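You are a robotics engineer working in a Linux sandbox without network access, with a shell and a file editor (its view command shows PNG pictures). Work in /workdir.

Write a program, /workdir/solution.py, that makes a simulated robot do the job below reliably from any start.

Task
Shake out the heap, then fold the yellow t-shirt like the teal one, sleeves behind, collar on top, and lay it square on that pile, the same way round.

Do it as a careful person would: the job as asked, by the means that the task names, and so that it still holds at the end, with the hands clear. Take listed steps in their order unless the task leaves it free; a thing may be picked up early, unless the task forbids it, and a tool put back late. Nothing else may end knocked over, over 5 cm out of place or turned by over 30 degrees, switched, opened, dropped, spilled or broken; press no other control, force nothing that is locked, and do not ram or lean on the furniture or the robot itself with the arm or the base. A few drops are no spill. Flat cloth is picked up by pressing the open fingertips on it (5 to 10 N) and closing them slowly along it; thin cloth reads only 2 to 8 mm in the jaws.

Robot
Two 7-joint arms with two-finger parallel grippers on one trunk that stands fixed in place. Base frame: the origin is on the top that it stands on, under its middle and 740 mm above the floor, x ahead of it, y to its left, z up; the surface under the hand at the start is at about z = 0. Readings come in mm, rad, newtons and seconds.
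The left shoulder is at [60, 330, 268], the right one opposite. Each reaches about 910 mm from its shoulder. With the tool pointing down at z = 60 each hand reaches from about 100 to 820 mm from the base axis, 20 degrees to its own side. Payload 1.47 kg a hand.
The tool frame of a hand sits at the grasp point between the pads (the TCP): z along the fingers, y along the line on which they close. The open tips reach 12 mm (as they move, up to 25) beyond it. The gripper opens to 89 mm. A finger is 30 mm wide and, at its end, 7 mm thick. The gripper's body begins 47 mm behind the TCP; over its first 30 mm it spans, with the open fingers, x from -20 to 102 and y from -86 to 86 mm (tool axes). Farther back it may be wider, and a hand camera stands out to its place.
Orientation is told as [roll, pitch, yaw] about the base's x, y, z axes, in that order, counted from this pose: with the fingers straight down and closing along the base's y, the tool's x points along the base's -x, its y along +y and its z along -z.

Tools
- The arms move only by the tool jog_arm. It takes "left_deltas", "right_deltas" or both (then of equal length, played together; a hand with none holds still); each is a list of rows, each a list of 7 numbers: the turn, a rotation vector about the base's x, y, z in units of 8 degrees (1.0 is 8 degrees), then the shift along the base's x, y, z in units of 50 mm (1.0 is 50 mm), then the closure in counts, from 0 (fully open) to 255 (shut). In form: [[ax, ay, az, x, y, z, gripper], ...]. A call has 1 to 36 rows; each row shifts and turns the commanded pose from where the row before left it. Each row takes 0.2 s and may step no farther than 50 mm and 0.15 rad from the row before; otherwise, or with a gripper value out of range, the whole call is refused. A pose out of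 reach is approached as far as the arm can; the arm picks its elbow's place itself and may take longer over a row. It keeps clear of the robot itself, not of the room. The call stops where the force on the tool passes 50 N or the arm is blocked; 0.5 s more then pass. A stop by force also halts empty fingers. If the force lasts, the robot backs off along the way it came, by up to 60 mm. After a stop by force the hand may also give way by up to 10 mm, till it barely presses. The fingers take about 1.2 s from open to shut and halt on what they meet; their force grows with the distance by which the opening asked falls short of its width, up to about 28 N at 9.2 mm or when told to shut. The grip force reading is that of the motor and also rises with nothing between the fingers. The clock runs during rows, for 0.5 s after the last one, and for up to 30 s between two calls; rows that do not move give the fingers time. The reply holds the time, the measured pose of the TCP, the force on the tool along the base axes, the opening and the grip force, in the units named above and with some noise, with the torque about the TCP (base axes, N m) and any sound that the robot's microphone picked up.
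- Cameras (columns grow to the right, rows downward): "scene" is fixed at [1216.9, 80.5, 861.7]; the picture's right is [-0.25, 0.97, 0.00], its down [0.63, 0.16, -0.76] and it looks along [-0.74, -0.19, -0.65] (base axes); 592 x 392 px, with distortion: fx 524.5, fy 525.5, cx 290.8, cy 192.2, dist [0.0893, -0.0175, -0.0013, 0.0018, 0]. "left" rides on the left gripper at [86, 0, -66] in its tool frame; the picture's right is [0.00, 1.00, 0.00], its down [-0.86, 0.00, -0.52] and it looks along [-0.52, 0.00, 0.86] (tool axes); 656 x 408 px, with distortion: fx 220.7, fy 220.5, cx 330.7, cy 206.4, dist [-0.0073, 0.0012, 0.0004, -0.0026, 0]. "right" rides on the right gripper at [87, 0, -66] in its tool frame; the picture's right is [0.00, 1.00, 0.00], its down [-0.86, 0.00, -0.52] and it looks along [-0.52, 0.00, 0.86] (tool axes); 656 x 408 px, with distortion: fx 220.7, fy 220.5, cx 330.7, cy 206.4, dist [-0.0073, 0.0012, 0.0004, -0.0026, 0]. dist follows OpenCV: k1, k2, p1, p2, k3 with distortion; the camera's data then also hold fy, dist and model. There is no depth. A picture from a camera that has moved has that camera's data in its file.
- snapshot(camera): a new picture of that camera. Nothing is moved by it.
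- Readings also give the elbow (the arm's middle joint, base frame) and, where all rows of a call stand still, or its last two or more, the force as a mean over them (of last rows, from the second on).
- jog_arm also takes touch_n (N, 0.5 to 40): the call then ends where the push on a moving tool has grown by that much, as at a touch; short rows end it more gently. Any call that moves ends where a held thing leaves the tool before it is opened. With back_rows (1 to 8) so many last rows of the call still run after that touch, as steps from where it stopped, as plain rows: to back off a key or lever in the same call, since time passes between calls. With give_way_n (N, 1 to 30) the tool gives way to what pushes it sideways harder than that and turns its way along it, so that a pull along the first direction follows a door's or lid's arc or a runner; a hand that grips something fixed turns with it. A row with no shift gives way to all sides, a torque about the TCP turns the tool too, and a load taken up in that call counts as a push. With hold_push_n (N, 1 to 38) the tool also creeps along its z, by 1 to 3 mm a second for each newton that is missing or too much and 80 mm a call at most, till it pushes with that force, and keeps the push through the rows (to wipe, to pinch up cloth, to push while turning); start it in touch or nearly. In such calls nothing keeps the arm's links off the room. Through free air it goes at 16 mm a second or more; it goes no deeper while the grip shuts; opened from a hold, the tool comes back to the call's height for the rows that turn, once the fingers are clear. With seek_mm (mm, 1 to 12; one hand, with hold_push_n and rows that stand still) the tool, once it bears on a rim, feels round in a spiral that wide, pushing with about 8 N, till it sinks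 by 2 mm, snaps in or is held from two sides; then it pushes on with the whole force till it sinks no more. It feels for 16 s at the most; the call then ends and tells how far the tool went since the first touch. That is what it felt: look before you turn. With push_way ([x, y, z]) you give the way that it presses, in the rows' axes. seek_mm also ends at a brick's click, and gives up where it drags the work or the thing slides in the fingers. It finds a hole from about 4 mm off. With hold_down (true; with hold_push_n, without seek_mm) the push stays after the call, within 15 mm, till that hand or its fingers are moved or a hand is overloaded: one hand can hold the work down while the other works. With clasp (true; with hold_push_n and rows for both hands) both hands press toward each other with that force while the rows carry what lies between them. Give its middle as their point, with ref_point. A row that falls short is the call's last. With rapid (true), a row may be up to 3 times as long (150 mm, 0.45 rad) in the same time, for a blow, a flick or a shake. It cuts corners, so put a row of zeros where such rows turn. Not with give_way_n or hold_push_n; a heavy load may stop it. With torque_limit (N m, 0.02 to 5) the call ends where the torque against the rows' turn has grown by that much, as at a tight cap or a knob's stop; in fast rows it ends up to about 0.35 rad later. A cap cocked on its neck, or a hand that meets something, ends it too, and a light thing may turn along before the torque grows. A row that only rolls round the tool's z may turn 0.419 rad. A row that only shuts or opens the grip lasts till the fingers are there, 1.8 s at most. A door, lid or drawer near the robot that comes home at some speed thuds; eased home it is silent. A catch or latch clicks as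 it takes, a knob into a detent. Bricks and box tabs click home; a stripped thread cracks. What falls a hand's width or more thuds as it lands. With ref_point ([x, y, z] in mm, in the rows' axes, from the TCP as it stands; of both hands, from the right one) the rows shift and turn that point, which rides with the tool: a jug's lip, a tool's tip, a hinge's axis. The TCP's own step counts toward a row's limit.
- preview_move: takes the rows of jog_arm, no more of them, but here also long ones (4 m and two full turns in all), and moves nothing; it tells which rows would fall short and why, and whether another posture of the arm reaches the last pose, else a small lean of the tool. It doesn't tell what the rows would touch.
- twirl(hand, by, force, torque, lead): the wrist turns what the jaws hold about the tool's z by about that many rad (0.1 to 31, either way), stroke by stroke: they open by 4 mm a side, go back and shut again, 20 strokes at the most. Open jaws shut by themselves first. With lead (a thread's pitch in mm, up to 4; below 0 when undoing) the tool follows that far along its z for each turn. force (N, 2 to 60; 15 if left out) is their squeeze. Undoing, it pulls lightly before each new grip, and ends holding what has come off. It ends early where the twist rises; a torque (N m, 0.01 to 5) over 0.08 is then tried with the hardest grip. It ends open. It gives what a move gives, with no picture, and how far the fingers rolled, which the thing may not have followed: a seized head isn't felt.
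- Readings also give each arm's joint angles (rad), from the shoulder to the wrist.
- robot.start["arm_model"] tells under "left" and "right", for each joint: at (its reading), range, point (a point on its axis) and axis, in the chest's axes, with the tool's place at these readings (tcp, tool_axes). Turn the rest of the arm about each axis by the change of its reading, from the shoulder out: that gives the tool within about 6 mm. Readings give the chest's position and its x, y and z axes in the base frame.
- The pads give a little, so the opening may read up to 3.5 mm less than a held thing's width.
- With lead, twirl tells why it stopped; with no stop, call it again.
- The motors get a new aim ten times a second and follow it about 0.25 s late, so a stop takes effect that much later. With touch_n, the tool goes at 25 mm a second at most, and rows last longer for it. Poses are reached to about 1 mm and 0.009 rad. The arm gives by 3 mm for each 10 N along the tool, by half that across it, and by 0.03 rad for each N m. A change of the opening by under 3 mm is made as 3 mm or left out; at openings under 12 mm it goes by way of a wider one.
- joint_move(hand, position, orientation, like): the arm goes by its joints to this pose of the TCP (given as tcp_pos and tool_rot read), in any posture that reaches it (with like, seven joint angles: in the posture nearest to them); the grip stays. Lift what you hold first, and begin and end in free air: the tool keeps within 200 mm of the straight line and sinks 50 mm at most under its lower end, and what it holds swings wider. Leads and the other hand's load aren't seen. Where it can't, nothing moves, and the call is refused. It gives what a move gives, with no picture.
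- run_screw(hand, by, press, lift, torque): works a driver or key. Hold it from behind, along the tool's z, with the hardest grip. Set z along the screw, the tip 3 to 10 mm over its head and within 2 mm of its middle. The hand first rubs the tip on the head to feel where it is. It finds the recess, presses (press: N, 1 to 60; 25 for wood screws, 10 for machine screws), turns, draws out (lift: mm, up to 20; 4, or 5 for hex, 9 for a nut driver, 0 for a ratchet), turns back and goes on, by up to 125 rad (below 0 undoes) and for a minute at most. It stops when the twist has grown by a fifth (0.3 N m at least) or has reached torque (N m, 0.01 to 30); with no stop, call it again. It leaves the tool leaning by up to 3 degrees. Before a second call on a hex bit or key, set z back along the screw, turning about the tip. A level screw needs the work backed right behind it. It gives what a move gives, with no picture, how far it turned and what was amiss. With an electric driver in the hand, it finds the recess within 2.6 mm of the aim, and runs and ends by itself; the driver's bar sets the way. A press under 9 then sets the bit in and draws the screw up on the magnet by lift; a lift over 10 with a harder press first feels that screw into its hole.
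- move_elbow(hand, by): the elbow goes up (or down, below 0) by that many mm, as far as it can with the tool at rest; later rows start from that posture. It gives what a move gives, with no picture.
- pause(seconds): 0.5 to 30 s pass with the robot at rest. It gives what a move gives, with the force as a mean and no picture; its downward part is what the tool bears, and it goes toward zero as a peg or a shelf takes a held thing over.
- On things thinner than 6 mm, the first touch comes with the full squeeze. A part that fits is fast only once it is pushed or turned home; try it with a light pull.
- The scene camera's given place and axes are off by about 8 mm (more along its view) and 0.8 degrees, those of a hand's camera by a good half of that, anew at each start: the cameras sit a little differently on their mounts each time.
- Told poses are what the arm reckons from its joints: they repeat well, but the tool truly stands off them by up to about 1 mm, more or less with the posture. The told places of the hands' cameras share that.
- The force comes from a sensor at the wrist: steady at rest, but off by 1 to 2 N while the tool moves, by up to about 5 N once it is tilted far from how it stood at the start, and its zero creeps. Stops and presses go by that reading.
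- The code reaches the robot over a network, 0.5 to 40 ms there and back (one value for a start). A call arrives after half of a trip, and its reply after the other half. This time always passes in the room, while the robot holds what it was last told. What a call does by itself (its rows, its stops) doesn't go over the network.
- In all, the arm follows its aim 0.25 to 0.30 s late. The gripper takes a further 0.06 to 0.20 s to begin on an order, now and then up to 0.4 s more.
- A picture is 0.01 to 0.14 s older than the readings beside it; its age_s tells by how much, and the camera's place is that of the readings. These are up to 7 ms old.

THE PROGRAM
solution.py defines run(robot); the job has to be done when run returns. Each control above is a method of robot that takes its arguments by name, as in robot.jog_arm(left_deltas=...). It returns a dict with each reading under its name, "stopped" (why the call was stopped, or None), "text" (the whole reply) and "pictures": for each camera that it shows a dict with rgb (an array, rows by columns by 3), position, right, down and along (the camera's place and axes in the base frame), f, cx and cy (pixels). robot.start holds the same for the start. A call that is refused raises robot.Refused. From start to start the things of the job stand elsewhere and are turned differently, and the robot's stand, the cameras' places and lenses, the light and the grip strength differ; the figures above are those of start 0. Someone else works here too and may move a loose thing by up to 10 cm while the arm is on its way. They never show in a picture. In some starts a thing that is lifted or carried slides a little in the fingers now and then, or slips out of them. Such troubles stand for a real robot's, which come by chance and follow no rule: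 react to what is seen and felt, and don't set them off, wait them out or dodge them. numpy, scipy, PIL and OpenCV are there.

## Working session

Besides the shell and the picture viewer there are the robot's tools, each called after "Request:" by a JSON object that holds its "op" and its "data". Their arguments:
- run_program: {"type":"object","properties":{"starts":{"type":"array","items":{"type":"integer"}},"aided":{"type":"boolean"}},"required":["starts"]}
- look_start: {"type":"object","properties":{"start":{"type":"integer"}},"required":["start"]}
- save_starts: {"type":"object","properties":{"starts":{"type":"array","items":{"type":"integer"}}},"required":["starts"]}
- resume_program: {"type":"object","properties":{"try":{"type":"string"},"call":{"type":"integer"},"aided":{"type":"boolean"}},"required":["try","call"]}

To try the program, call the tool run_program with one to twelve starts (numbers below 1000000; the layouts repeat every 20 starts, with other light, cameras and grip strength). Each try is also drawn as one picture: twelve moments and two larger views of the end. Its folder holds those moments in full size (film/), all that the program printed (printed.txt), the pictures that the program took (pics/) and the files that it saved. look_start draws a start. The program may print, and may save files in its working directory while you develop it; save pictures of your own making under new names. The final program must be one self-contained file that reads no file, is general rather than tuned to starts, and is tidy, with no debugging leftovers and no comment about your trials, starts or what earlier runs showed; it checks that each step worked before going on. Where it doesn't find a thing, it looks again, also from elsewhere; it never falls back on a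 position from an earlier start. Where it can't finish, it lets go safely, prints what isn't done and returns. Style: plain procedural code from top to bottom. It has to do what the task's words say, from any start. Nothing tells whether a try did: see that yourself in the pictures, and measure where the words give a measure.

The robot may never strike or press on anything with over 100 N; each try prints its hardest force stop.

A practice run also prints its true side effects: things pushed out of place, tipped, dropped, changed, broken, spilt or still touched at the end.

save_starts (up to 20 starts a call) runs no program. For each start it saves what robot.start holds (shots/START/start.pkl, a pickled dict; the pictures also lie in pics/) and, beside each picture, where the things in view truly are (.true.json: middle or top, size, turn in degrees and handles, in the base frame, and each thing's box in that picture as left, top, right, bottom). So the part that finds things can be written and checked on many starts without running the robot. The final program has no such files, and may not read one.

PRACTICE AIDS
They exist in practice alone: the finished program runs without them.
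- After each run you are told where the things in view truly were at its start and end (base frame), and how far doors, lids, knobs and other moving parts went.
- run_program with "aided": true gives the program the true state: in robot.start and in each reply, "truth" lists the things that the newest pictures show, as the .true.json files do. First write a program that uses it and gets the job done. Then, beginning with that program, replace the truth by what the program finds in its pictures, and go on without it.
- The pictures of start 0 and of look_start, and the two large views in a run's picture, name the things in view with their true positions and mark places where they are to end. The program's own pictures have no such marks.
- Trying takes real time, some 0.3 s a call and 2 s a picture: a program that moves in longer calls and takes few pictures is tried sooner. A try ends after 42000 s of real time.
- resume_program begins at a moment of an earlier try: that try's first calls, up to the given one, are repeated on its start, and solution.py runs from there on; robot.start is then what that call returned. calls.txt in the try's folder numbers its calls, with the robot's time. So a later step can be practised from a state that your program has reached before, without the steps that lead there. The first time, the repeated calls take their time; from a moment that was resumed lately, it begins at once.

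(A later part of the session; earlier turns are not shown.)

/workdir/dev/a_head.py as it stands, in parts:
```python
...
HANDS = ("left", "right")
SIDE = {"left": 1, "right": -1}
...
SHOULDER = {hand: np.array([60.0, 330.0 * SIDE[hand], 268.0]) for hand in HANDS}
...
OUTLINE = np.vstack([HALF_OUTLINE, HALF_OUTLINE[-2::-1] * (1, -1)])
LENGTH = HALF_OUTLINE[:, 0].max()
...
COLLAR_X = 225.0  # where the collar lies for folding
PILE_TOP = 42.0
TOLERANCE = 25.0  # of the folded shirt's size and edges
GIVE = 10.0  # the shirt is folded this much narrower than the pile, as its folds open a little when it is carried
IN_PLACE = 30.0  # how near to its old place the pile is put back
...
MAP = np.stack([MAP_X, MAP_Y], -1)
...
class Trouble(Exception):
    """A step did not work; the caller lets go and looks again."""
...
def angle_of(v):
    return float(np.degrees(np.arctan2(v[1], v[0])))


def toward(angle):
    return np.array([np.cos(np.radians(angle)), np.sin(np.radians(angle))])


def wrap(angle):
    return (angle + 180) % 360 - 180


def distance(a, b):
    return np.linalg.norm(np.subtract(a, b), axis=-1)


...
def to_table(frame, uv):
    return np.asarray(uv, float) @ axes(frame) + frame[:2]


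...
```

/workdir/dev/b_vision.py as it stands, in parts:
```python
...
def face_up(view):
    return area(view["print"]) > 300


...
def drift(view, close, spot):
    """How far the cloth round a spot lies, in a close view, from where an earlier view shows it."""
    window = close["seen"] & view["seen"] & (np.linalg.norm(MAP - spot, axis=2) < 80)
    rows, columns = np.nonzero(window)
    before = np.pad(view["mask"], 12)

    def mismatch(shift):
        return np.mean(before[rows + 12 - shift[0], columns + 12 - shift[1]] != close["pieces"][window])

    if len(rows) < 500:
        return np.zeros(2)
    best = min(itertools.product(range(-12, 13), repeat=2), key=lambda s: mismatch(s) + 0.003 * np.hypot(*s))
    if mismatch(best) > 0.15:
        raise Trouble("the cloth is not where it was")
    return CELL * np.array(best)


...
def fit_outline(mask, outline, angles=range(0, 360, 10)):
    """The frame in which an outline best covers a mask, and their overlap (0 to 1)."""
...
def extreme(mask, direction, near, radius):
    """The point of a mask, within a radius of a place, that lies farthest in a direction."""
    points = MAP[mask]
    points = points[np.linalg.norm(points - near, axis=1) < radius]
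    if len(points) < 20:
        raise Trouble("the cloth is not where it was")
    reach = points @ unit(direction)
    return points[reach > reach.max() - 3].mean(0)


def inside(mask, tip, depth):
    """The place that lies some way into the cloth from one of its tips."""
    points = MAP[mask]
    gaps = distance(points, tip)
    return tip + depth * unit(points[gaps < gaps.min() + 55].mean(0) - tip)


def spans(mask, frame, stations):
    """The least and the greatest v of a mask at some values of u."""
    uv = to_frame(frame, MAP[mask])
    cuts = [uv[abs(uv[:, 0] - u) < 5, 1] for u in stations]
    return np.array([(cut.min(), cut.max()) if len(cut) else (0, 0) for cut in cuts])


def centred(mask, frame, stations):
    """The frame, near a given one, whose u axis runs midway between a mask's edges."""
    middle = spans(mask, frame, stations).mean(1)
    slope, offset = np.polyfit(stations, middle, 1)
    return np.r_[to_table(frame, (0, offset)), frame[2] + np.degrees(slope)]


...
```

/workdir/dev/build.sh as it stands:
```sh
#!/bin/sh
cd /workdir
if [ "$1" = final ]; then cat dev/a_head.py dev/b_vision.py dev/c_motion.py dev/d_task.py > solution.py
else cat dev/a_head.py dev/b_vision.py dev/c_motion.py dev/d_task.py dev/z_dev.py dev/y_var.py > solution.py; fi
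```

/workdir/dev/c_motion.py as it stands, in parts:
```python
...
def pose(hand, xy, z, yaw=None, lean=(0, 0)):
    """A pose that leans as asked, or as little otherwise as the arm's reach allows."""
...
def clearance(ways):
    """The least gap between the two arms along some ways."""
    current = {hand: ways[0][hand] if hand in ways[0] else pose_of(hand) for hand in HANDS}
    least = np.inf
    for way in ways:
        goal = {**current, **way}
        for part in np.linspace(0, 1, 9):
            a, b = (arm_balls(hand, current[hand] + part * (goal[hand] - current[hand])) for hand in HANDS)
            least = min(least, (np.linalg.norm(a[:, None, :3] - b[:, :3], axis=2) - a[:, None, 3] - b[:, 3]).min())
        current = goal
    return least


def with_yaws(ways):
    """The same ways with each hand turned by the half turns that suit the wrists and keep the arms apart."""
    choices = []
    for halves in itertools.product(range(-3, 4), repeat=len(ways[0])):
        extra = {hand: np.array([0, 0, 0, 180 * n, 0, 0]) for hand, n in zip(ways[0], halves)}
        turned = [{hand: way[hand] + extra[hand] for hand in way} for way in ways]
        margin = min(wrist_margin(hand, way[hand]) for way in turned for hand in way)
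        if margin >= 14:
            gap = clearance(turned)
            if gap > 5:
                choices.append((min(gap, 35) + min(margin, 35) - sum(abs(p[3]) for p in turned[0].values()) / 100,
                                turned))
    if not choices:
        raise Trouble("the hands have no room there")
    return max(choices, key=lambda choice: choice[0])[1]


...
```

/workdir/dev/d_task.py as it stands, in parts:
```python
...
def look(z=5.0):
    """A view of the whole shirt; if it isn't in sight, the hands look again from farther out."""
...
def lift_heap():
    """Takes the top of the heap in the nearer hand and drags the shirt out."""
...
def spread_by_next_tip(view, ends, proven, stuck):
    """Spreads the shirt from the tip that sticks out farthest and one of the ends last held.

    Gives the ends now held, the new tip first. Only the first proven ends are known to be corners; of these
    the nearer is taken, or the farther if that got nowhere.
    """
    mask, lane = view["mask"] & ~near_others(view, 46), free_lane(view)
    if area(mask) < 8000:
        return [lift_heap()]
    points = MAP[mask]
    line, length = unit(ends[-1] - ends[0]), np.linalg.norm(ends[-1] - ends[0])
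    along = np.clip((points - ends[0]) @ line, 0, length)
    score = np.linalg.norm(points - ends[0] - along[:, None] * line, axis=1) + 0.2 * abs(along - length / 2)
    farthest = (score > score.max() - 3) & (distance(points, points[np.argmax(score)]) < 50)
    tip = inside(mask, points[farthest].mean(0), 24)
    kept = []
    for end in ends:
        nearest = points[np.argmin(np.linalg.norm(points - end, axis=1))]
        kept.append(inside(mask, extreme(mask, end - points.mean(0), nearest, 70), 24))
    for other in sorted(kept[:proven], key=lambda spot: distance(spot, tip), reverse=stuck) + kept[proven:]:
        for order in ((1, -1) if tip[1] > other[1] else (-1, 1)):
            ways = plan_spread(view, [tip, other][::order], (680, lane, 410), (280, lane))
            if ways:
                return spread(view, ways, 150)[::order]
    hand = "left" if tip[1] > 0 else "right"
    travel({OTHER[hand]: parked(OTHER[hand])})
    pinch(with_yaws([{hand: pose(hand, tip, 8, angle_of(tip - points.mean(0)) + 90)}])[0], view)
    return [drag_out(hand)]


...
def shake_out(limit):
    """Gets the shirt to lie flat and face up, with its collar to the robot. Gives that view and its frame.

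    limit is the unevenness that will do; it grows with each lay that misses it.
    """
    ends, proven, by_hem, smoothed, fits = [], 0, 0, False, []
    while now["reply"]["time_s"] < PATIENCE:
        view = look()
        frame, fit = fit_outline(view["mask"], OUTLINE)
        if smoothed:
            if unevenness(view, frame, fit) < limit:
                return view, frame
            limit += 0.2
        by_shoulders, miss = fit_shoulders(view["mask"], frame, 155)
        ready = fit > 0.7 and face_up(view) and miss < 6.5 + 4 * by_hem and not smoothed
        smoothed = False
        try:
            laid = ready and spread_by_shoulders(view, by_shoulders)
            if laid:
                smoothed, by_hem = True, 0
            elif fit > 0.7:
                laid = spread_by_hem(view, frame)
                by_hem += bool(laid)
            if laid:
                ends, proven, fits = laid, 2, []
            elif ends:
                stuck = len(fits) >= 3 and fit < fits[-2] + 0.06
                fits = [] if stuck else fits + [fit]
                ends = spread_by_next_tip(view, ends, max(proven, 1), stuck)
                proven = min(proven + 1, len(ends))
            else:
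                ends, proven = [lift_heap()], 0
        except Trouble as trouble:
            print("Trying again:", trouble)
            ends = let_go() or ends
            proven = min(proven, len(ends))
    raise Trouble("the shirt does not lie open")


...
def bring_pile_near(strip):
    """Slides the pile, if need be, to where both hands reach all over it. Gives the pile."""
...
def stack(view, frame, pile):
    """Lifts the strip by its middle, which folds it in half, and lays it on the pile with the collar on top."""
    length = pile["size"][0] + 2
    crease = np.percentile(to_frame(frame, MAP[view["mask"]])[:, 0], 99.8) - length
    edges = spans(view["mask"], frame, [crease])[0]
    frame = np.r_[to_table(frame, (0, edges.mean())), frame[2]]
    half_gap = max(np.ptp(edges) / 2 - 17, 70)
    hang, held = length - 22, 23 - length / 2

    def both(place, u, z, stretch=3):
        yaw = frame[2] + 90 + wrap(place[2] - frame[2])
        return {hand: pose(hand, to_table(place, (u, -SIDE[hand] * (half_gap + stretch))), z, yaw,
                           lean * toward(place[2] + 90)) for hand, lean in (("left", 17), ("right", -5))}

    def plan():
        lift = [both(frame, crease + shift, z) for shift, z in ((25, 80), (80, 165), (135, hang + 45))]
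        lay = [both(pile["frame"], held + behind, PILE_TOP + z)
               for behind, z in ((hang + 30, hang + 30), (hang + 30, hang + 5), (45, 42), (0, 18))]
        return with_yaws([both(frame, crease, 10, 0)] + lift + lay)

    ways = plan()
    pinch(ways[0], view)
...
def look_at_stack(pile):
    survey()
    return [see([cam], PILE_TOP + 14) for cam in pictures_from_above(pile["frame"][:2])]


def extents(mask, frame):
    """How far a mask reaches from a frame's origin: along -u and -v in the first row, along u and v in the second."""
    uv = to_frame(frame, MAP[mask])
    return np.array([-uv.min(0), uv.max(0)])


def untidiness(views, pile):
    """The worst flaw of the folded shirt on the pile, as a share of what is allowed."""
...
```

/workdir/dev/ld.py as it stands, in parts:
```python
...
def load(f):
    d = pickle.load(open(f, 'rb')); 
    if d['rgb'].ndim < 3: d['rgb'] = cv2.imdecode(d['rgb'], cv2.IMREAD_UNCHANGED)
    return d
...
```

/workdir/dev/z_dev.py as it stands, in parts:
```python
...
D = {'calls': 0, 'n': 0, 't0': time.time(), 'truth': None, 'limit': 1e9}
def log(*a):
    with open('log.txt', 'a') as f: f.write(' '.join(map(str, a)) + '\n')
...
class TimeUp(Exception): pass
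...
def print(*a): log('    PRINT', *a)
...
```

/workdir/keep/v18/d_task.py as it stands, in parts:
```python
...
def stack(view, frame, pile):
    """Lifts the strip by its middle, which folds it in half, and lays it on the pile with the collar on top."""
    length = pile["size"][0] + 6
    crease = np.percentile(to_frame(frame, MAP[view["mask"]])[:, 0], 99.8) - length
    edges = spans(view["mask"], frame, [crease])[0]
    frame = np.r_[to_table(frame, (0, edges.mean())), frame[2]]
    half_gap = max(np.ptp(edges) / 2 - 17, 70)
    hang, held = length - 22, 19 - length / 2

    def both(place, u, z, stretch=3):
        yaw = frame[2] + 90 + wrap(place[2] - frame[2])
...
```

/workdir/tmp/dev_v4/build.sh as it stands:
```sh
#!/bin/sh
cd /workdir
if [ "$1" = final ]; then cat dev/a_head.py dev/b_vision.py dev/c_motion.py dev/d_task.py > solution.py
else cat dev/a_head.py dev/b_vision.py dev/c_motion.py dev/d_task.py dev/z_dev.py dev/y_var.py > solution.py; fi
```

```bash
cd /workdir; ls runs/018_start50 runs/018_start40 | head -40; wc -l runs/018_start*/calls.txt; cat dev/una.py; head -c 1500 runs/018_start40/calls.txt; nproc; free -g
```

```text
runs/018_start40:
calls.txt
film
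film.png
pics
printed.txt
solution.py

runs/018_start50:
calls.txt
film
film.png
pics
printed.txt
solution.py
  213 runs/018_start40/calls.txt
  198 runs/018_start42/calls.txt
  205 runs/018_start43/calls.txt
  186 runs/018_start44/calls.txt
  417 runs/018_start45/calls.txt
  437 runs/018_start46/calls.txt
  230 runs/018_start47/calls.txt
  216 runs/018_start49/calls.txt
  365 runs/018_start50/calls.txt
  202 runs/018_start53/calls.txt
  188 runs/018_start57/calls.txt
  193 runs/018_start59/calls.txt
 3050 total
"""una.py TAG [starts]: measures the stacks of unaided runs from their pics/; one row for each attempt"""
import sys,glob,json,os,numpy as np,cv2
g={}; exec(open('/workdir/keep/v19/solution.py').read(),g); globals().update({k:v for k,v in g.items() if k[0]!='_' and k!='run'})
def f(a): return ' '.join(f'{int(round(x)):4d}' for x in np.ravel(a))
def cams(r):
    out=[]
    for j in sorted(glob.glob(f'/workdir/runs/{r}/pics/*.json')):
        if 'scene' in j or 'true' in j: continue
        m={k:np.array(v) if isinstance(v,list) else v for k,v in json.load(open(j)).items()}
        m['file']=j[:-5]+'.png'; m['n']=int(os.path.basename(j).split('_')[0]); m['hand']=j[:-5].split('_')[-1]; out.append(m)
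    return sorted(out,key=lambda m:m['n'])
def ld(m): return dict(m,rgb=cv2.imread(m['file'])[...,::-1].copy())
def upright(cs,z,F,half=150,s=1.0,text=''):
    U,V=np.meshgrid(np.arange(-half,half,1/s),np.arange(-half,half,1/s),indexing='ij'); P=to_table(F,np.stack([U,V],-1))
    old=g['MAP'],g['MAP_X']; g['MAP']=P; g['MAP_X']=U; rgb,_=top_view(cs,z); g['MAP'],g['MAP_X']=old
    im=np.clip(rgb*1.15,0,255).astype(np.uint8)[...,::-1].copy(); px=lambda uv:tuple(int(round((a+half)*s)) for a in uv[::-1])
    if half<200: cv2.rectangle(im,px((-114.5,-94.5)),px((114.5,94.5)),(255,0,255),1)
    cv2.putText(im,text,(4,14),0,.45,(255,255,255),1); return im
def looks(r):
    C=cams(r); out=[]
    for i in range(len(C)-1):
        a,b=C[i],C[i+1]
        if a['hand']==b['hand']=='right' and abs(a['position'][2]-390)<8 and abs(b['position'][2]-390)<8 and a['right']@b['right']<-.9 and (not out or out[-1][0]!=i-1): out.append((i,ld(a),ld(b)))
    return C,out
def attempts(r):
    C,L=looks(r); out=[]; pile=None; first=None
    for i,a,b in L:
        one,other=see_pile([a]),see_pile([b])
        if one and other:
            pile={k:(one[k]+other[k])/2 for k in one}; first=first or pile; cur=None; pi=i
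        else:
            if cur is None: cur=dict(pile=pile,looks=[],at=pi); out.append(cur)
            cur['looks'].append((a,b))
    return C,first,out
def measure(pair,pile):
    views=[see([c],56) for c in pair]; frame=pile['frame']
    box=np.mean([extents(v['mask'],frame) for v in views],0)
    p=np.mean([np.percentile(to_frame(frame,MAP[v['mask']]),[3,97],axis=0) for v in views],0)
    sp=np.mean([np.ptp(spans(v['mask'],frame,[-90,-45,0,45,80]),axis=1) for v in views],0)
    return views,box,p,sp
if __name__=='__main__':
    ims=[]
    for d in sorted(glob.glob(f'/workdir/runs/{sys.argv[1]}_*'),key=lambda d:int(d.split('start')[-1])):
        r=d.split('/')[-1]; n=r.split('start')[-1]
        if len(sys.argv)>2 and n not in sys.argv[2].split(','): continue
        C,first,A=attempts(r)
        for a in A:
            pile=a['pile']; print(r,'pile',f(pile['frame']),f(pile['size']),'first',f(first['frame']))
            S=[i for i in range(a['at']) if C[i]['hand']=='left' and abs(C[i]['position'][2]-516)<8]
            fl=[i for i in S if area(see([ld(C[i]),ld(C[i+1])])['mask'])>1.25e5][-1:] if 0 else []
            row=[upright([ld(C[i]),ld(C[i+1])],6,np.array([430,10,180.]),270,1/1.8,f'{n} {C[i]["n"]}') for i in S[-5:] if 0]
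            for pair in a['looks']:
                F=pile['frame'].copy(); views,box,p,sp=measure(pair,pile); moved=''
                if abs(box[0]-box[1]).max()>60:
                    F=np.mean([centred(v['mask'],F,np.arange(-60,61,10)) for v in views],0); F[:2]=np.mean([MAP[v['mask']].mean(0) for v in views],0)
                    F=np.mean([centred(v['mask'],np.r_[F[:2],pile['frame'][2]],np.arange(-60,61,10)) for v in views],0); F[:2]=to_table(F,np.mean([(-0.5,0.5)@extents(v['mask'],F) for v in views],0))
                    views,box,p,sp=measure(pair,dict(pile,frame=F)); moved=f' back at {f(F)}'
                print('   edges',f(box),'size',f(box.sum(0)),'widths',f(sp),'untidy %.2f'%untidiness(views,dict(pile,frame=F)),moved)
                row.append(upright([pair[1]],56,F,text=f'{n} p{pair[1]["n"]}'+(' back' if moved else '')))
            ims+=row[:4]+[row[0]*0]*(4-len(row))
    cols=8; ims+=[ims[0]*0]*(-len(ims)%cols)
    cv2.imwrite('/workdir/tmp/m0.png',np.vstack([np.hstack(ims[i:i+cols]) for i in range(0,len(ims),cols)]))
1 6.5 s joint_move
2 7.5 s jog_arm
3 7.5 s snapshot
4 7.5 s snapshot
5 8.5 s jog_arm
6 8.6 s snapshot
7 8.6 s snapshot
8 10.9 s jog_arm
9 10.9 s snapshot
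10 13.0 s jog_arm
11 15.0 s jog_arm
12 17.1 s jog_arm
13 19.5 s jog_arm
14 22.7 s jog_arm
15 26.9 s jog_arm
16 28.7 s jog_arm
17 29.8 s jog_arm
18 32.1 s jog_arm
19 32.1 s snapshot
20 32.2 s snapshot
21 35.3 s jog_arm
22 35.3 s snapshot
23 35.5 s snapshot
24 36.8 s jog_arm
25 45.8 s jog_arm
26 48.2 s jog_arm
27 52.9 s jog_arm
28 54.7 s jog_arm
29 55.7 s jog_arm
30 58.9 s jog_arm
31 62.5 s jog_arm
32 63.7 s jog_arm
33 64.8 s jog_arm
34 66.6 s jog_arm
35 66.6 s snapshot
36 66.6 s snapshot
37 69.1 s jog_arm
38 69.1 s snapshot
39 69.3 s snapshot
40 70.5 s jog_arm
41 74.8 s jog_arm
42 78.8 s jog_arm
43 81.4 s jog_arm
44 82.2 s jog_arm
45 84.7 s jog_arm
46 89.1 s jog_arm
47 90.3 s jog_arm
48 91.4 s jog_arm
49 93.2 s jog_arm
50 94.6 s joint_move
51 94.6 s snapshot
52 94.6 s snapshot
53 98.5 s jog_arm
54 98.5 s snapshot
55 98.7 s snapshot
56 99.9 s jog_arm
57 108.5 s jog_arm
58 110.8 s jog_arm
59 114.9 s jog_arm
60 117.3 s jog_arm
61 118.1 s jog_arm
62 120.6 s jog_arm
63 124.2 s jog_arm
64 125.4 s jog_arm
65 126.6 s jog_arm
66 128.3 s jog_arm
67 128.3 s snapshot
68 128.4 s snapshot
69 131.2 s jog_arm
70 131.2 s snapshot
71 131.4 s snapshot
72 133.4 s jog_arm
73 142.3 s jog_arm
74 144.8 s jog_arm
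75 148.8 s jog_arm
76 150.9 s jog_arm
77 151.7 s jog_arm
78 154.8 s jog_arm
79 158.6 s jog_arm
80 160.3 s jog_arm
81 161.5 s jog_arm
82 1632
               total        used        free      shared  buff/cache   available
Mem:               3           0           3           0           0           3
Swap:              0           0           0
```

```bash
cd /workdir; python - <<'E'
import json
t=json.load(open('shots/0/pics/000_scene.true.json'))
for x in t['things']: print(x)
print({k:v for k,v in t.items() if k!='things'})
E
grep -h "neck" runs/017_start4/log.txt | tail -2; cat dev/att.py
```

```text
{'name': 'small yellow t-shirt', 'centre': [550.0, 3.0, 35.0], 'corners': [[656.0, -26.0, 2.0], [551.0, 96.0, 7.0], [446.0, 12.0, 7.0], [556.0, -116.0, 12.0]], 'top_z': 117.0, 'own_corners': [[557.0, 47.0, 1.0], [577.0, -3.0, 2.0], [559.0, -113.0, 1.0], [492.0, 43.0, 1.0]], 'lies_open': 0.18, 'neck': [549.0, -27.0, 56.0], 'box': [279, 244, 386, 341]}
{'name': 'folded small teal t-shirt', 'centre': [440.0, -355.0, 31.0], 'size': [189.0, 229.0, 21.0], 'yaw': 68.0, 'tilt': 0, 'foot_top_z': [21.0, 42.0], 'box': [133, 184, 249, 265]}
{'name': 'folded small red t-shirt', 'centre': [431.0, -360.0, 10.0], 'size': [189.0, 229.0, 21.0], 'yaw': 65.0, 'tilt': 0, 'foot_top_z': [-2.0, 22.0], 'box': [137, 219, 249, 269]}
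{'name': 'blue shorts', 'centre': [578.0, 359.0, 9.0], 'corners': [[696.0, 226.0, 8.0], [701.0, 510.0, 7.0], [516.0, 541.0, 5.0], [420.0, 224.0, 7.0]], 'top_z': 24.0, 'own_corners': [[516.0, 541.0, 5.0], [501.0, 521.0, 13.0], [423.0, 408.0, 2.0], [424.0, 418.0, 14.0]], 'lies_open': 0.33, 'neck': [420.0, 228.0, 17.0], 'box': [450, 268, 602, 399]}
{'time_s': 0.0}
    T [[321, 131, 33], [244, 183, 2], [493, 58, 11], [290, -153, 24]] neck [467.0, -113.0, 10.0] open 0.43 top 44.0
    T [[321, 131, 33], [244, 183, 2], [493, 58, 11], [290, -153, 24]] neck [467.0, -113.0, 10.0] open 0.43 top 44.0
"""att.py TAG starts: one row for each attempt that got to the stack: flat, tucks, looks at the stack; prints the flaws"""
import sys; sys.path.insert(0,'/workdir/dev')
from fin import *
exec(open('/workdir/dev/c_motion.py').read()+open('/workdir/dev/d_task.py').read().replace('stretch=VAR["stretch"]','stretch=0'), g)
globals().update({k:v for k,v in g.items() if k not in ('load','run')})
def f(a): return ' '.join(f'{int(round(x)):4d}' for x in np.ravel(a))
def attempts(r):
    P=pics(r); out=[]
    for n,t,c in P:
        if t=='stack':
            tk=[m for m,t,c in P if t=='fold_sides.look.survey' and c=='left' and m<n][-2:]
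            fl=[m for m,t,c in P if t=='shake_out.look.survey' and c=='left' and m<tk[0]][-1:]
            pl=[m for m,t,c in P if t=='bring_pile_near.find_pile.pictures_from_above' and m<n][-2:]
            looks=[]
            for m,t,c in P:
                if m>n and t.startswith('shake_out'): break
                if m>n and t.endswith('look_at_stack.pictures_from_above'): looks.append(m)
            out.append(dict(flat=fl[0],tucks=tk,pile=pl,looks=looks[::2],stack=n))
    return out
def pile_of(r,a):
    one,other=(see_pile([load(r,n)]) for n in a['pile']); return {k:(one[k]+other[k])/2 for k in one}
def parts(views,pile):
    frame, half = pile["frame"], pile["size"] / 2 + (10, 7)
    errors, faults = [], []
    for view in views:
        box = extents(view["mask"], frame)
        with_teal = extents(view["mask"] | view["teal"] & (distance(MAP, frame[:2]) < 220), frame)
        top = np.r_[to_table(frame, (box[1, 0] - LENGTH, (box[1, 1] - box[0, 1]) / 2)), frame[2]]
        off_middle = to_frame(top, neck_of(view["mask"], top))[1]
        errors.append(np.r_[(box - half).ravel(), box.sum(0) - 2 * half, (with_teal - box).ravel(), off_middle])
        faults.append([(0.96 - area(view["mask"]) / box.sum(0).prod()) / 0.17, creasing(view, to_frame(frame, MAP)[..., 0] < 30) / 0.052])
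    return np.mean(errors,0), np.mean(faults,0)
if __name__=='__main__':
    ims=[]
    for r in runs(sys.argv[1],sys.argv[2] if len(sys.argv)>2 and sys.argv[2]!='all' else None):
        for a in attempts(r):
            row=[tile(r,6,[n,n+1],270,1.11) for n in [a['flat']]+a['tucks'][1:]]
            pile=pile_of(r,a); T=teal(r,a['stack']); print(r,'pile',f(pile['frame']),f(pile['size']),'true',f(T))
            for k,n in enumerate(a['looks'][:3]):
                row.append(upright(r,n,56,teal(r,n)))
                if 'put_pile' in load(r,n)['tag']: continue
                e,fl=parts([see([load(r,m)],56) for m in (n,n+1)],pile)
                t=[t for t in load(r,n)['truth'] if 'yellow' in t['name']][0]
                print('   edges',f(e[:4]),'size',f(e[4:6]),'teal',f(e[6:10]),'neck',f(e[10]),'fill/crease',fl.round(2),'top',t['top_z'],'true neck',f(to_frame(teal(r,n),t['neck'][:2])))
            ims+=row+[row[0]*0]*(5-len(row))
    sheet(ims,5)
```

```bash
cd /workdir; cp keep/v18/a_head.py keep/v18/d_task.py dev/; python dev/una.py 018 40,42,49,50,53,44; cat dev/upv.py
```

```text
018_start40 pile  444 -356  158  206  172 first  443 -356  158
   edges  116  112  109  112 size  225  224 widths  170  182  200  218  215 untidy 1.84 
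   edges  115  105  110  102 size  226  207 widths  173  182  196  203  191 untidy 1.17 
   edges  115  103  110  101 size  225  204 widths  173  182  195  199  188 untidy 1.03 
018_start42 pile  494 -358  174  209  174 first  490 -391  173
   edges  118  118  109   98 size  227  217 widths  183  192  201  213  206 untidy 1.48 
   edges  118  111  109   96 size  227  207 widths  183  191  201  198  197 untidy 1.08 
   edges  117  107  109   96 size  226  203 widths  184  191  199  195  191 untidy 0.95 
   edges  119   85  104  120 size  222  205 widths  184  192  200  197  192 untidy 1.21 
018_start44 pile  579 -337  190  206  171 first  579 -337  190
   edges  112  103  109   97 size  220  200 widths  170  178  188  198  184 untidy 0.91 
   edges  111   96  108   95 size  219  192 widths  171  178  187  185  181 untidy 0.58 
018_start49 pile  499 -310  155  206  172 first  516 -410  154
   edges  116  111  101  106 size  217  217 widths  170  184  199  215  208 untidy 1.56 
   edges  115  105  101  103 size  216  207 widths  171  184  196  200  202 untidy 1.19 
   edges  116  102  101  101 size  217  202 widths  172  184  195  198  199 untidy 0.98 
   edges  109  103  109  103 size  217  205 widths  169  182  195  200  202 untidy 1.09  back at  530 -408  158
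018_start50 pile  529 -363  213  210  174 first  529 -363  213
   edges  119  127  112  110 size  231  237 widths  181  197  215  232  221 untidy 2.26 
   edges  118  120  114  102 size  233  222 widths  184  198  211  210  202 untidy 1.65 
   edges  118  113  112  107 size  231  220 widths  184  198  211  210  200 untidy 1.59 
018_start50 pile  535 -370  215  209  174 first  529 -363  213
   edges  112  104  116  116 size  228  220 widths  181  189  205  220  211 untidy 1.58 
   edges  112   99  116  109 size  228  207 widths  182  189  200  202  193 untidy 1.08 
   edges  111   97  116  104 size  227  201 widths  182  188  198  194  186 untidy 0.83 
018_start53 pile  461 -376  171  208  173 first  448 -456  170
   edges  112   97  114  112 size  226  209 widths  174  179  192  204  208 untidy 1.20 
   edges  112   95  113  101 size  224  197 widths  174  181  189  192  193 untidy 0.70 
   edges  115  100  115  100 size  230  200 widths  175  181  190  195  197 untidy 0.82  back at  453 -450  177
"""upv.py RUN:n1+n2[:z] ... top views (robot at the bottom) with the yellow mask's outline"""
import sys; sys.path.insert(0,'/workdir/dev')
from una import *
def tile(r,ns,z=5,half=380,s=.6,c=(430,0)):
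    C={m['n']:m for m in cams(r)}; cs=[ld(C[n]) for n in ns]; v=see(cs,z); F=np.array([*c,180.])
    im=upright(cs,z,F,half,s,f'{r[4:]} {ns}')
    for m,col in ((v['pieces'],(0,0,255)),(v['others'],(255,0,0))):
        for p in MAP[m&~ndimage.binary_erosion(m)]:
            u,w=((to_frame(F,p)+half)*s).astype(int)
            if 0<=u<len(im) and 0<=w<len(im): im[u,w]=col
    return im
def sheet(ims,cols,path='/workdir/tmp/m1.png'):
    ims=ims+[ims[0]*0]*(-len(ims)%cols); cv2.imwrite(path,np.vstack([np.hstack(ims[i:i+cols]) for i in range(0,len(ims),cols)]))
if __name__=='__main__':
    sheet([tile(a.split(':')[0],[int(n) for n in a.split(':')[1].split('+')],float((a.split(':')+[5])[2])) for a in sys.argv[2:]],int(sys.argv[1]))
```

View /workdir/tmp/m0.png

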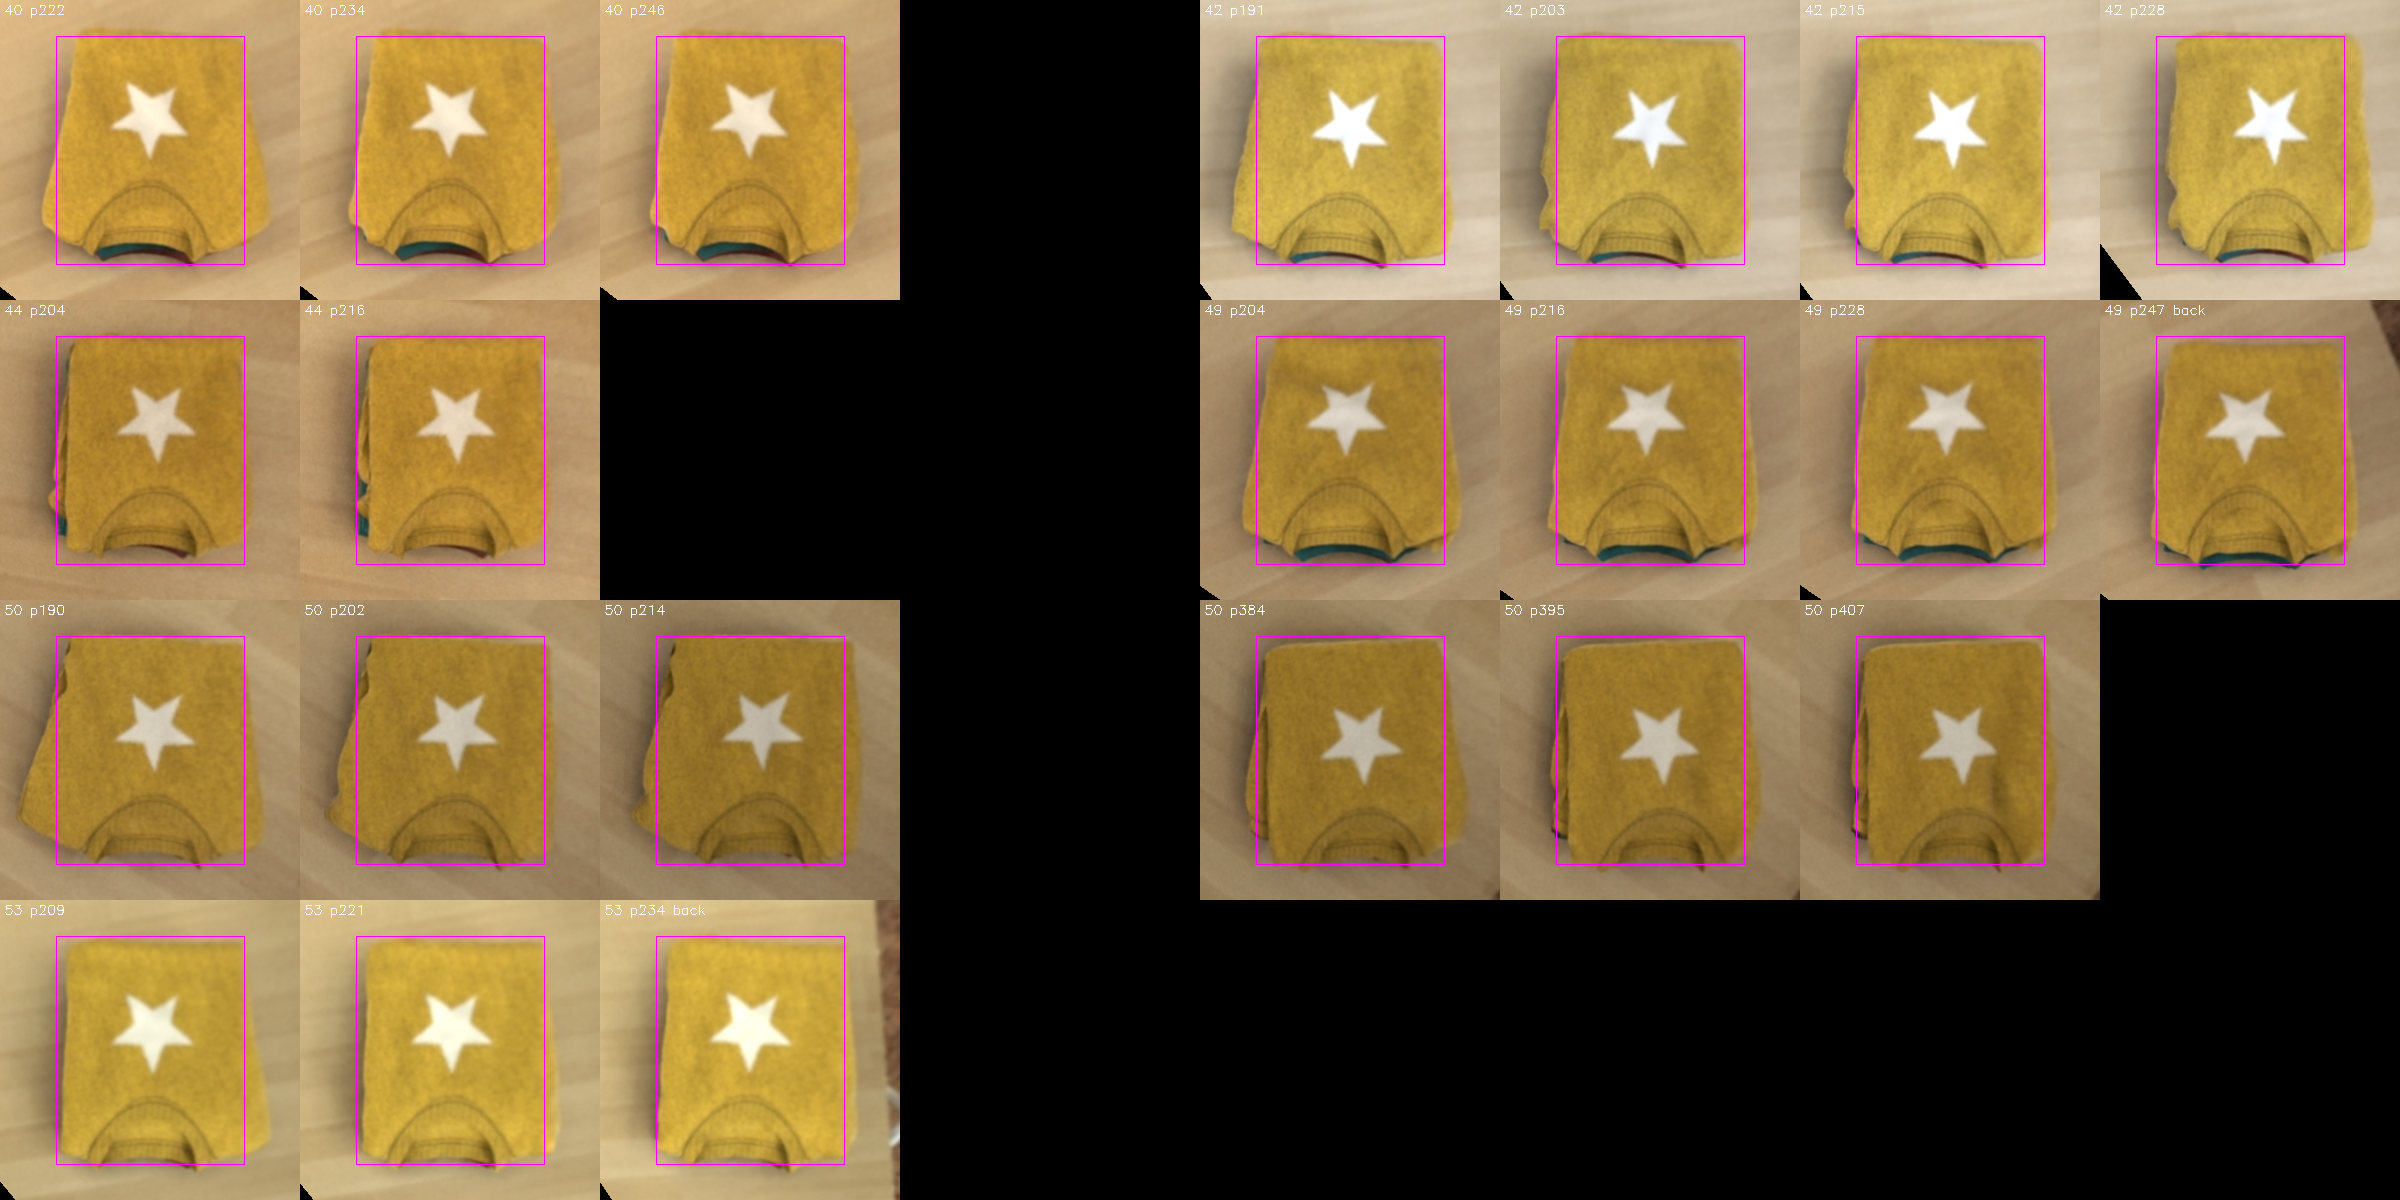

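```bash
cd /workdir; python - <<'E'
import re
def sub(f,a,b):
    s=open(f).read(); assert s.count(a)==1,(f,a,s.count(a)); open(f,'w').write(s.replace(a,b))
# dead loops
sub('dev/b_vision.py','''    points = MAP[mask]
    points = points[np.linalg.norm(points - near, axis=1) < radius]
    if len(points) < 20:
        raise Trouble("the cloth is not where it was")
''','''    gaps = distance(MAP[mask], near)
    points = MAP[mask][gaps < gaps.min() + radius]
''')
sub('dev/b_vision.py','"""The point of a mask, within a radius of a place, that lies farthest in a direction."""','"""The point of a mask, among those within a radius of being nearest to a place, that is farthest one way."""')
sub('dev/b_vision.py','''    window = close["seen"] & view["seen"] & (np.linalg.norm(MAP - spot, axis=2) < 80)
''','''    window = close["seen"] & view["seen"] & (distance(MAP, spot) < 80)
    window &= ~ndimage.binary_dilation(view["print"], iterations=8)
''')
sub('dev/d_task.py','''    for end in ends:
        nearest = points[np.argmin(np.linalg.norm(points - end, axis=1))]
        kept.append(inside(mask, extreme(mask, end - points.mean(0), nearest, 70), 24))
''','''    for end in ends:
        nearest = points[np.argmin(distance(points, end))]
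        kept.append(inside(mask, extreme(mask, end - points.mean(0), nearest, 70), 24))
''')
sub('dev/d_task.py','ends, proven, by_hem, smoothed, fits = [], 0, 0, False, []','ends, proven, by_hem, smoothed, fits, mishaps = [], 0, 0, False, [], 0')
sub('dev/d_task.py','''        ready = fit > 0.7 and face_up(view) and miss''','''        known = fit > 0.7 and mishaps % 5 < 2
        ready = known and face_up(view) and miss''')
sub('dev/d_task.py','            elif fit > 0.7:\n','            elif known:\n')
sub('dev/d_task.py','            elif ends:\n','            elif ends and mishaps % 5 < 4:\n')
sub('dev/d_task.py','''                ends, proven = [lift_heap()], 0
''','''                ends, proven = [lift_heap()], 0
            mishaps = 0
''')
sub('dev/d_task.py','''            proven = min(proven, len(ends))
    raise''','''            proven, mishaps = min(proven, len(ends)), mishaps + 1
    raise''')
sub('dev/d_task.py','''    limit is the unevenness that will do; it grows with each lay that misses it.
''','''    limit is the unevenness that will do; it grows with each lay that misses it. After mishaps in a row, the shirt
    is taken by other places.
''')
# the ironing board
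sub('dev/a_head.py','PILE_TOP = 42.0\n','PILE_TOP = 42.0\nBOARD_Y, BOARD_TOP = -665.0, 160.0  # the near edge and the top of the ironing board beside the table\n')
sub('dev/c_motion.py','"""The least gap between the two arms along some ways."""','"""The least gap between the two arms, or the right one and the ironing board, along some ways."""')
sub('dev/c_motion.py','''            least = min(least, (np.linalg.norm(a[:, None, :3] - b[:, :3], axis=2) - a[:, None, 3] - b[:, 3]).min())
''','''            between = distance(a[:, None, :3], b[:, :3]) - a[:, None, 3]
            to_board = distance(np.maximum(b[:, 1:3], (BOARD_Y, BOARD_TOP)), (BOARD_Y, BOARD_TOP))
            least = min(least, (np.vstack([between, to_board]) - b[:, 3]).min())
''')
sub('dev/c_motion.py','that suit the wrists and keep the arms apart."""','that suit the wrists and keep the arms clear."""')
E
grep -n "extreme(" dev/*.py | head; python dev/upv.py 3 019_start74:$(python - <<'E'
print("3+4")
E
) 2>&1 | tail -1; sed -n 150,213p runs/018_start40/calls.txt | tr '\n' ';'
```

```text
dev/b_vision.py:148:def extreme(mask, direction, near, radius):
dev/d_task.py:123:        kept.append(inside(mask, extreme(mask, end - points.mean(0), nearest, 70), 24))
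dev/d_task.py:141:    corners = [extreme(mask, (-1, side) @ axes(frame), to_table(frame, (0, side * HALF_WIDTH)), 130)
KeyError: 3
150 289.9 s snapshot;151 289.9 s snapshot;152 293.9 s jog_arm;153 293.9 s snapshot;154 294.1 s snapshot;155 296.1 s jog_arm;156 298.8 s jog_arm;157 301.8 s jog_arm;158 304.0 s jog_arm;159 305.2 s jog_arm;160 307.1 s jog_arm;161 310.8 s jog_arm;162 310.8 s snapshot;163 310.8 s snapshot;164 311.9 s jog_arm;165 311.9 s snapshot;166 311.9 s snapshot;167 315.3 s jog_arm;168 315.3 s snapshot;169 317.9 s jog_arm;170 317.9 s snapshot;171 321.8 s jog_arm;172 321.8 s snapshot;173 322.1 s snapshot;174 323.2 s jog_arm;175 328.4 s jog_arm;176 333.6 s jog_arm;177 333.6 s snapshot;178 336.5 s jog_arm;179 338.5 s jog_arm;180 340.1 s jog_arm;181 347.4 s jog_arm;182 351.3 s joint_move;183 351.3 s snapshot;184 351.4 s snapshot;185 354.4 s jog_arm;186 354.4 s snapshot;187 357.0 s jog_arm;188 357.0 s snapshot;189 361.3 s jog_arm;190 362.4 s jog_arm;191 364.6 s jog_arm;192 366.1 s jog_arm;193 369.8 s jog_arm;194 369.8 s snapshot;195 369.8 s snapshot;196 373.1 s jog_arm;197 373.1 s snapshot;198 375.7 s jog_arm;199 375.7 s snapshot;200 379.4 s jog_arm;201 380.5 s jog_arm;202 382.0 s jog_arm;203 383.5 s jog_arm;204 387.9 s jog_arm;205 387.9 s snapshot;206 388.0 s snapshot;207 391.8 s jog_arm;208 391.8 s snapshot;209 394.4 s jog_arm;210 394.4 s snapshot;211 396.6 s jog_arm;212 396.6 s snapshot;213 396.6 s snapshot;
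```

```bash
cd /workdir; sed -n 100,185p runs/018_start50/calls.txt | tr '\n' ';'; echo; sed -n 100,175p runs/018_start49/calls.txt | tr '\n' ';'; python - <<'E'
import json
for n in range(20):
    t=json.load(open(f'/workdir/shots/{n}/pics/000_scene.true.json'))['things']
    x=[a for a in t if 'teal' in a['name']][0]; print(n,x['centre'][:2],x['yaw']+90,end=' | ')
E
```

```text
100 195.8 s snapshot;101 195.9 s snapshot;102 196.9 s jog_arm;103 196.9 s snapshot;104 196.9 s snapshot;105 200.1 s jog_arm;106 200.1 s snapshot;107 202.7 s jog_arm;108 202.7 s snapshot;109 206.3 s jog_arm;110 206.3 s snapshot;111 206.5 s snapshot;112 208.4 s jog_arm;113 211.4 s jog_arm;114 213.6 s jog_arm;115 216.0 s jog_arm;116 217.2 s jog_arm;117 218.5 s jog_arm;118 221.9 s jog_arm;119 221.9 s snapshot;120 222.0 s snapshot;121 226.7 s jog_arm;122 226.7 s snapshot;123 226.9 s snapshot;124 228.2 s jog_arm;125 230.9 s jog_arm;126 233.9 s jog_arm;127 236.8 s jog_arm;128 238.0 s jog_arm;129 239.4 s jog_arm;130 243.1 s jog_arm;131 243.1 s snapshot;132 243.1 s snapshot;133 244.1 s jog_arm;134 244.1 s snapshot;135 244.1 s snapshot;136 248.2 s jog_arm;137 248.2 s snapshot;138 250.8 s jog_arm;139 250.8 s snapshot;140 254.1 s jog_arm;141 254.1 s snapshot;142 254.3 s snapshot;143 255.6 s jog_arm;144 264.1 s jog_arm;145 265.9 s jog_arm;146 268.1 s jog_arm;147 273.5 s jog_arm;148 273.5 s snapshot;149 276.6 s jog_arm;150 278.3 s jog_arm;151 280.3 s jog_arm;152 284.1 s jog_arm;153 285.7 s joint_move;154 285.7 s snapshot;155 285.8 s snapshot;156 289.6 s jog_arm;157 289.6 s snapshot;158 292.0 s jog_arm;159 292.0 s snapshot;160 295.6 s jog_arm;161 297.4 s jog_arm;162 298.7 s jog_arm;163 300.2 s jog_arm;164 303.5 s jog_arm;165 303.5 s snapshot;166 303.5 s snapshot;167 306.6 s jog_arm;168 306.7 s snapshot;169 309.2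 s jog_arm;170 309.3 s snapshot;171 312.5 s jog_arm;172 313.6 s jog_arm;173 315.2 s jog_arm;174 316.5 s jog_arm;175 320.4 s jog_arm;176 320.4 s snapshot;177 320.4 s snapshot;178 324.2 s jog_arm;179 324.2 s snapshot;180 326.6 s jog_arm;181 326.6 s snapshot;182 328.3 s jog_arm;183 329.8 s joint_move;184 329.8 s snapshot;185 329.9 s snapshot;
100 177.8 s snapshot;101 177.8 s snapshot;102 181.3 s jog_arm;103 181.3 s snapshot;104 183.6 s jog_arm;105 183.6 s snapshot;106 187.1 s jog_arm;107 187.1 s snapshot;108 187.3 s snapshot;109 189.2 s jog_arm;110 191.7 s jog_arm;111 193.9 s jog_arm;112 196.8 s jog_arm;113 199.8 s jog_arm;114 200.9 s jog_arm;115 202.8 s jog_arm;116 206.3 s jog_arm;117 206.3 s snapshot;118 206.3 s snapshot;119 211.0 s jog_arm;120 211.0 s snapshot;121 211.2 s snapshot;122 212.3 s jog_arm;123 215.2 s jog_arm;124 218.1 s jog_arm;125 221.1 s jog_arm;126 222.2 s jog_arm;127 224.1 s jog_arm;128 227.8 s jog_arm;129 227.8 s snapshot;130 227.8 s snapshot;131 228.7 s jog_arm;132 228.7 s snapshot;133 228.7 s snapshot;134 232.2 s jog_arm;135 232.2 s snapshot;136 234.8 s jog_arm;137 234.8 s snapshot;138 236.3 s jog_arm;139 237.2 s jog_arm;140 240.3 s jog_arm;141 242.2 s jog_arm;142 243.6 s jog_arm;143 245.1 s jog_arm;144 246.1 s jog_arm;145 248.9 s jog_arm;146 250.7 s jog_arm;147 252.0 s jog_arm;148 254.9 s jog_arm;149 254.9 s snapshot;150 254.9 s snapshot;151 258.0 s jog_arm;152 258.0 s snapshot;153 260.6 s jog_arm;154 260.6 s snapshot;155 265.1 s jog_arm;156 265.1 s snapshot;157 265.3 s snapshot;158 266.6 s jog_arm;159 275.9 s jog_arm;160 277.7 s jog_arm;161 282.4 s jog_arm;162 282.4 s snapshot;163 285.4 s jog_arm;164 286.7 s jog_arm;165 288.6 s jog_arm;166 294.9 s jog_arm;167 296.5 s joint_move;168 296.5 s snapshot;169 296.5 s snapshot;170 300.2 s jog_arm;171 300.2 s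 snapshot;172 302.8 s jog_arm;173 302.8 s snapshot;174 306.9 s jog_arm;175 308.7 s jog_arm;0 [440.0, -355.0] 158.0 | 1 [450.0, -332.0] 196.0 | 2 [487.0, -392.0] 172.0 | 3 [636.0, -430.0] 169.0 | 4 [575.0, -336.0] 189.0 | 5 [467.0, -437.0] 169.0 | 6 [540.0, -458.0] 175.0 | 7 [612.0, -438.0] 187.0 | 8 [549.0, -434.0] 203.0 | 9 [514.0, -408.0] 153.0 | 10 [526.0, -364.0] 212.0 | 11 [485.0, -363.0] 175.0 | 12 [523.0, -356.0] 176.0 | 13 [446.0, -455.0] 169.0 | 14 [462.0, -425.0] 208.0 | 15 [582.0, -399.0] 203.0 | 16 [564.0, -454.0] 170.0 | 17 [605.0, -418.0] 212.0 | 18 [478.0, -417.0] 172.0 | 19 [613.0, -378.0] 168.0 | 
```

```bash
cd /workdir; python - <<'E'
def sub(f,a,b):
    s=open(f).read(); assert s.count(a)==1,(f,a,s.count(a)); open(f,'w').write(s.replace(a,b))
sub('dev/d_task.py','''    half_gap = max(np.ptp(edges) / 2 - 17, 70)
    hang, held = length - 22, 19 - length / 2

    def both(place, u, z, stretch=3):
        yaw = frame[2] + 90 + wrap(place[2] - frame[2])
        return {hand: pose(hand, to_table(place, (u, -SIDE[hand] * (half_gap + stretch))), z, yaw,
                           lean * toward(place[2] + 90)) for hand, lean in (("left", 17), ("right", -5))}
''','''    half_gap = VAR["g"]
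    hang, held = length - 22, 23 - length / 2

    def both(place, u, z, stretch=VAR["stretch"], leans=VAR["carry"]):
        way = {}
        for hand, lean in zip(HANDS, leans):
            spot = to_table(place, (u, -SIDE[hand] * (half_gap + stretch)))
            yaw = 270 + wrap(place[2] - 180)
            if hand == "left" and VAR["clip"]:
                yaw = min(yaw, angle_of(spot - SHOULDER[hand][:2]) + 345)
            way[hand] = pose(hand, spot, z, yaw, lean * toward(place[2] + 90))
        return way
''')
sub('dev/d_task.py','with_yaws([both(frame, crease, 10, 0)] + lift + lay)','with_yaws([both(frame, crease, 10, 0, VAR["lean"])] + lift + lay)')
sub('dev/d_task.py','length = pile["size"][0] + 6','length = pile["size"][0] + 3')
E
cat > dev/y_var.py <<'E'


VAR = dict(g=52, lean=(8, -8), carry=(8, -8), stretch=3, clip=True)
TRIES = {20: {}, 21: dict(g=40, lean=(12, -12), carry=(12, -12)), 22: dict(g=52, carry=(25, -25))}
def variant(n):
    m = re.search(r'/(\d+)_start', os.getcwd())
    if m: VAR.update(TRIES.get(int(m.group(1)), {}))
    log('VAR', os.getcwd(), VAR)
def resumed():
    view = look(8.0)
    frame, fit = fit_outline(view["mask"], np.clip(OUTLINE, (0, -86), (LENGTH, 86)), [180])
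    frame = centred(view["mask"], frame, np.arange(110, 371, 20))
    log('    STRIP', np.ptp(spans(view["mask"], frame, [30, 100, 170, 210, 250, 300, 350]), axis=1).round())
    pile = bring_pile_near(view)
    D['film'] = ('stack',); D['extra'] = ('scene',)
    stack(view, frame, pile)
    D['film'] = ()
    views = look_at_stack(pile)
    box = np.mean([extents(v['mask'], pile['frame']) for v in views], 0)
    sp = np.mean([spans(v['mask'], pile['frame'], [-90, -45, 0, 45, 80]) for v in views], 0)
    sys.stdout.write(f"{VAR} edges {box.round().ravel()} size {box.sum(0).round()} left {sp[:,0].round()} right {sp[:,1].round()} untidy {untidiness(views, pile):.2f}\n")
    raise TimeUp()
E
sh dev/build.sh; for n in 10 17 8 9 3; do echo == $n; python dev/mock.py $n f; done; grep -A3 "stack\]" tmp/mock_start10/log.txt | grep -v PIC | tail -12
```

```text
== 10
side 14.6 s
side 16.6 s
near 6.1 s
stack 16.5 s
check 39.5 s
1.4843334546984375
back 6.7 s
== 17
side 14.8 s
side 16.6 s
    slid [-24.  38.] [ 661. -507.  130.  -58.    0.    0.]
near 19.1 s
stack 16.7 s
check 39.1 s
1.5071937797933925
    slid [ 24. -38.] [ 525. -291.  130.  -58.   11.  -17.]
back 12.4 s
== 8
side 14.6 s
side 16.6 s
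    slid [-16.  37.] [ 592. -536.  130.  -67.    0.    0.]
near 18.9 s
stack 16.7 s
check 40.9 s
1.5203023924322883
    slid [ 16. -37.] [ 490. -295.  130.  -67.    8.  -18.]
back 12.2 s
== 9
side 14.6 s
side 16.6 s
    slid [34. 67.] [ 480. -475.  130. -117.    0.    0.]
    slid [-58.  30.] [ 640. -388.  130. -207.    0.    0.]
near 26.6 s
stack 15.5 s
check 42.5 s
1.5055973718838072
    slid [ 58. -30.] [ 399. -264.  130.  -27.   18.   -9.]
    slid [-34. -67.] [ 583. -274.  130. -117.   -9.  -18.]
back 19.5 s
== 3
side 14.8 s
side 16.6 s
    slid [15. 79.] [ 622. -499.  130. -101.    0.    0.]
    slid [-132.   26.] [ 684. -358.  130. -191.    0.    0.]
near 27.2 s
stack 15.9 s
check 42.7 s
1.4887539778887469
    slid [132. -26.] [ 486. -319.  130. -191.   20.   -4.]
    slid [-15. -79.] [ 665. -283.  130. -101.   -4.  -20.]
back 21.3 s
#47 [stack] t=58.3 real=3 stop=None
    l [374.7, -380.2, 284.8] [  9. -27. -83.] F[0.0, 0.0, 0.0] w=4 g=25 q=[1.115, 0.784, 0.085, 0.929, -0.103, 0.944, 2.927]
    r [439.9, -485.9, 287.6] [ -0.  -8. 122.] F[0.0, 0.0, 0.0] w=4 g=25 q=[0.173, -0.159, -0.563, 1.997, -0.003, 1.392, 0.632]
    RET see_pile {'frame': [526.8, -364.5, 212.1], 'size': [210.9, 174.2]}
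#49 [stack] t=61.0 real=3 stop=None
    l [562.2, -266.4, 82.5] [  4. -20. -66.] F[0.0, 0.0, 0.0] w=4 g=25 q=[0.864, 1.061, 0.006, 0.952, 0.023, 0.781, 2.861]
    r [627.9, -369.0, 83.9] [  0.  -8. 122.] F[0.0, 0.0, 0.0] w=4 g=25 q=[-0.026, 0.557, -0.096, 1.69, 0.192, 0.992, 0.788]
#50 [stack.release] t=62.1 real=3 stop=None
```

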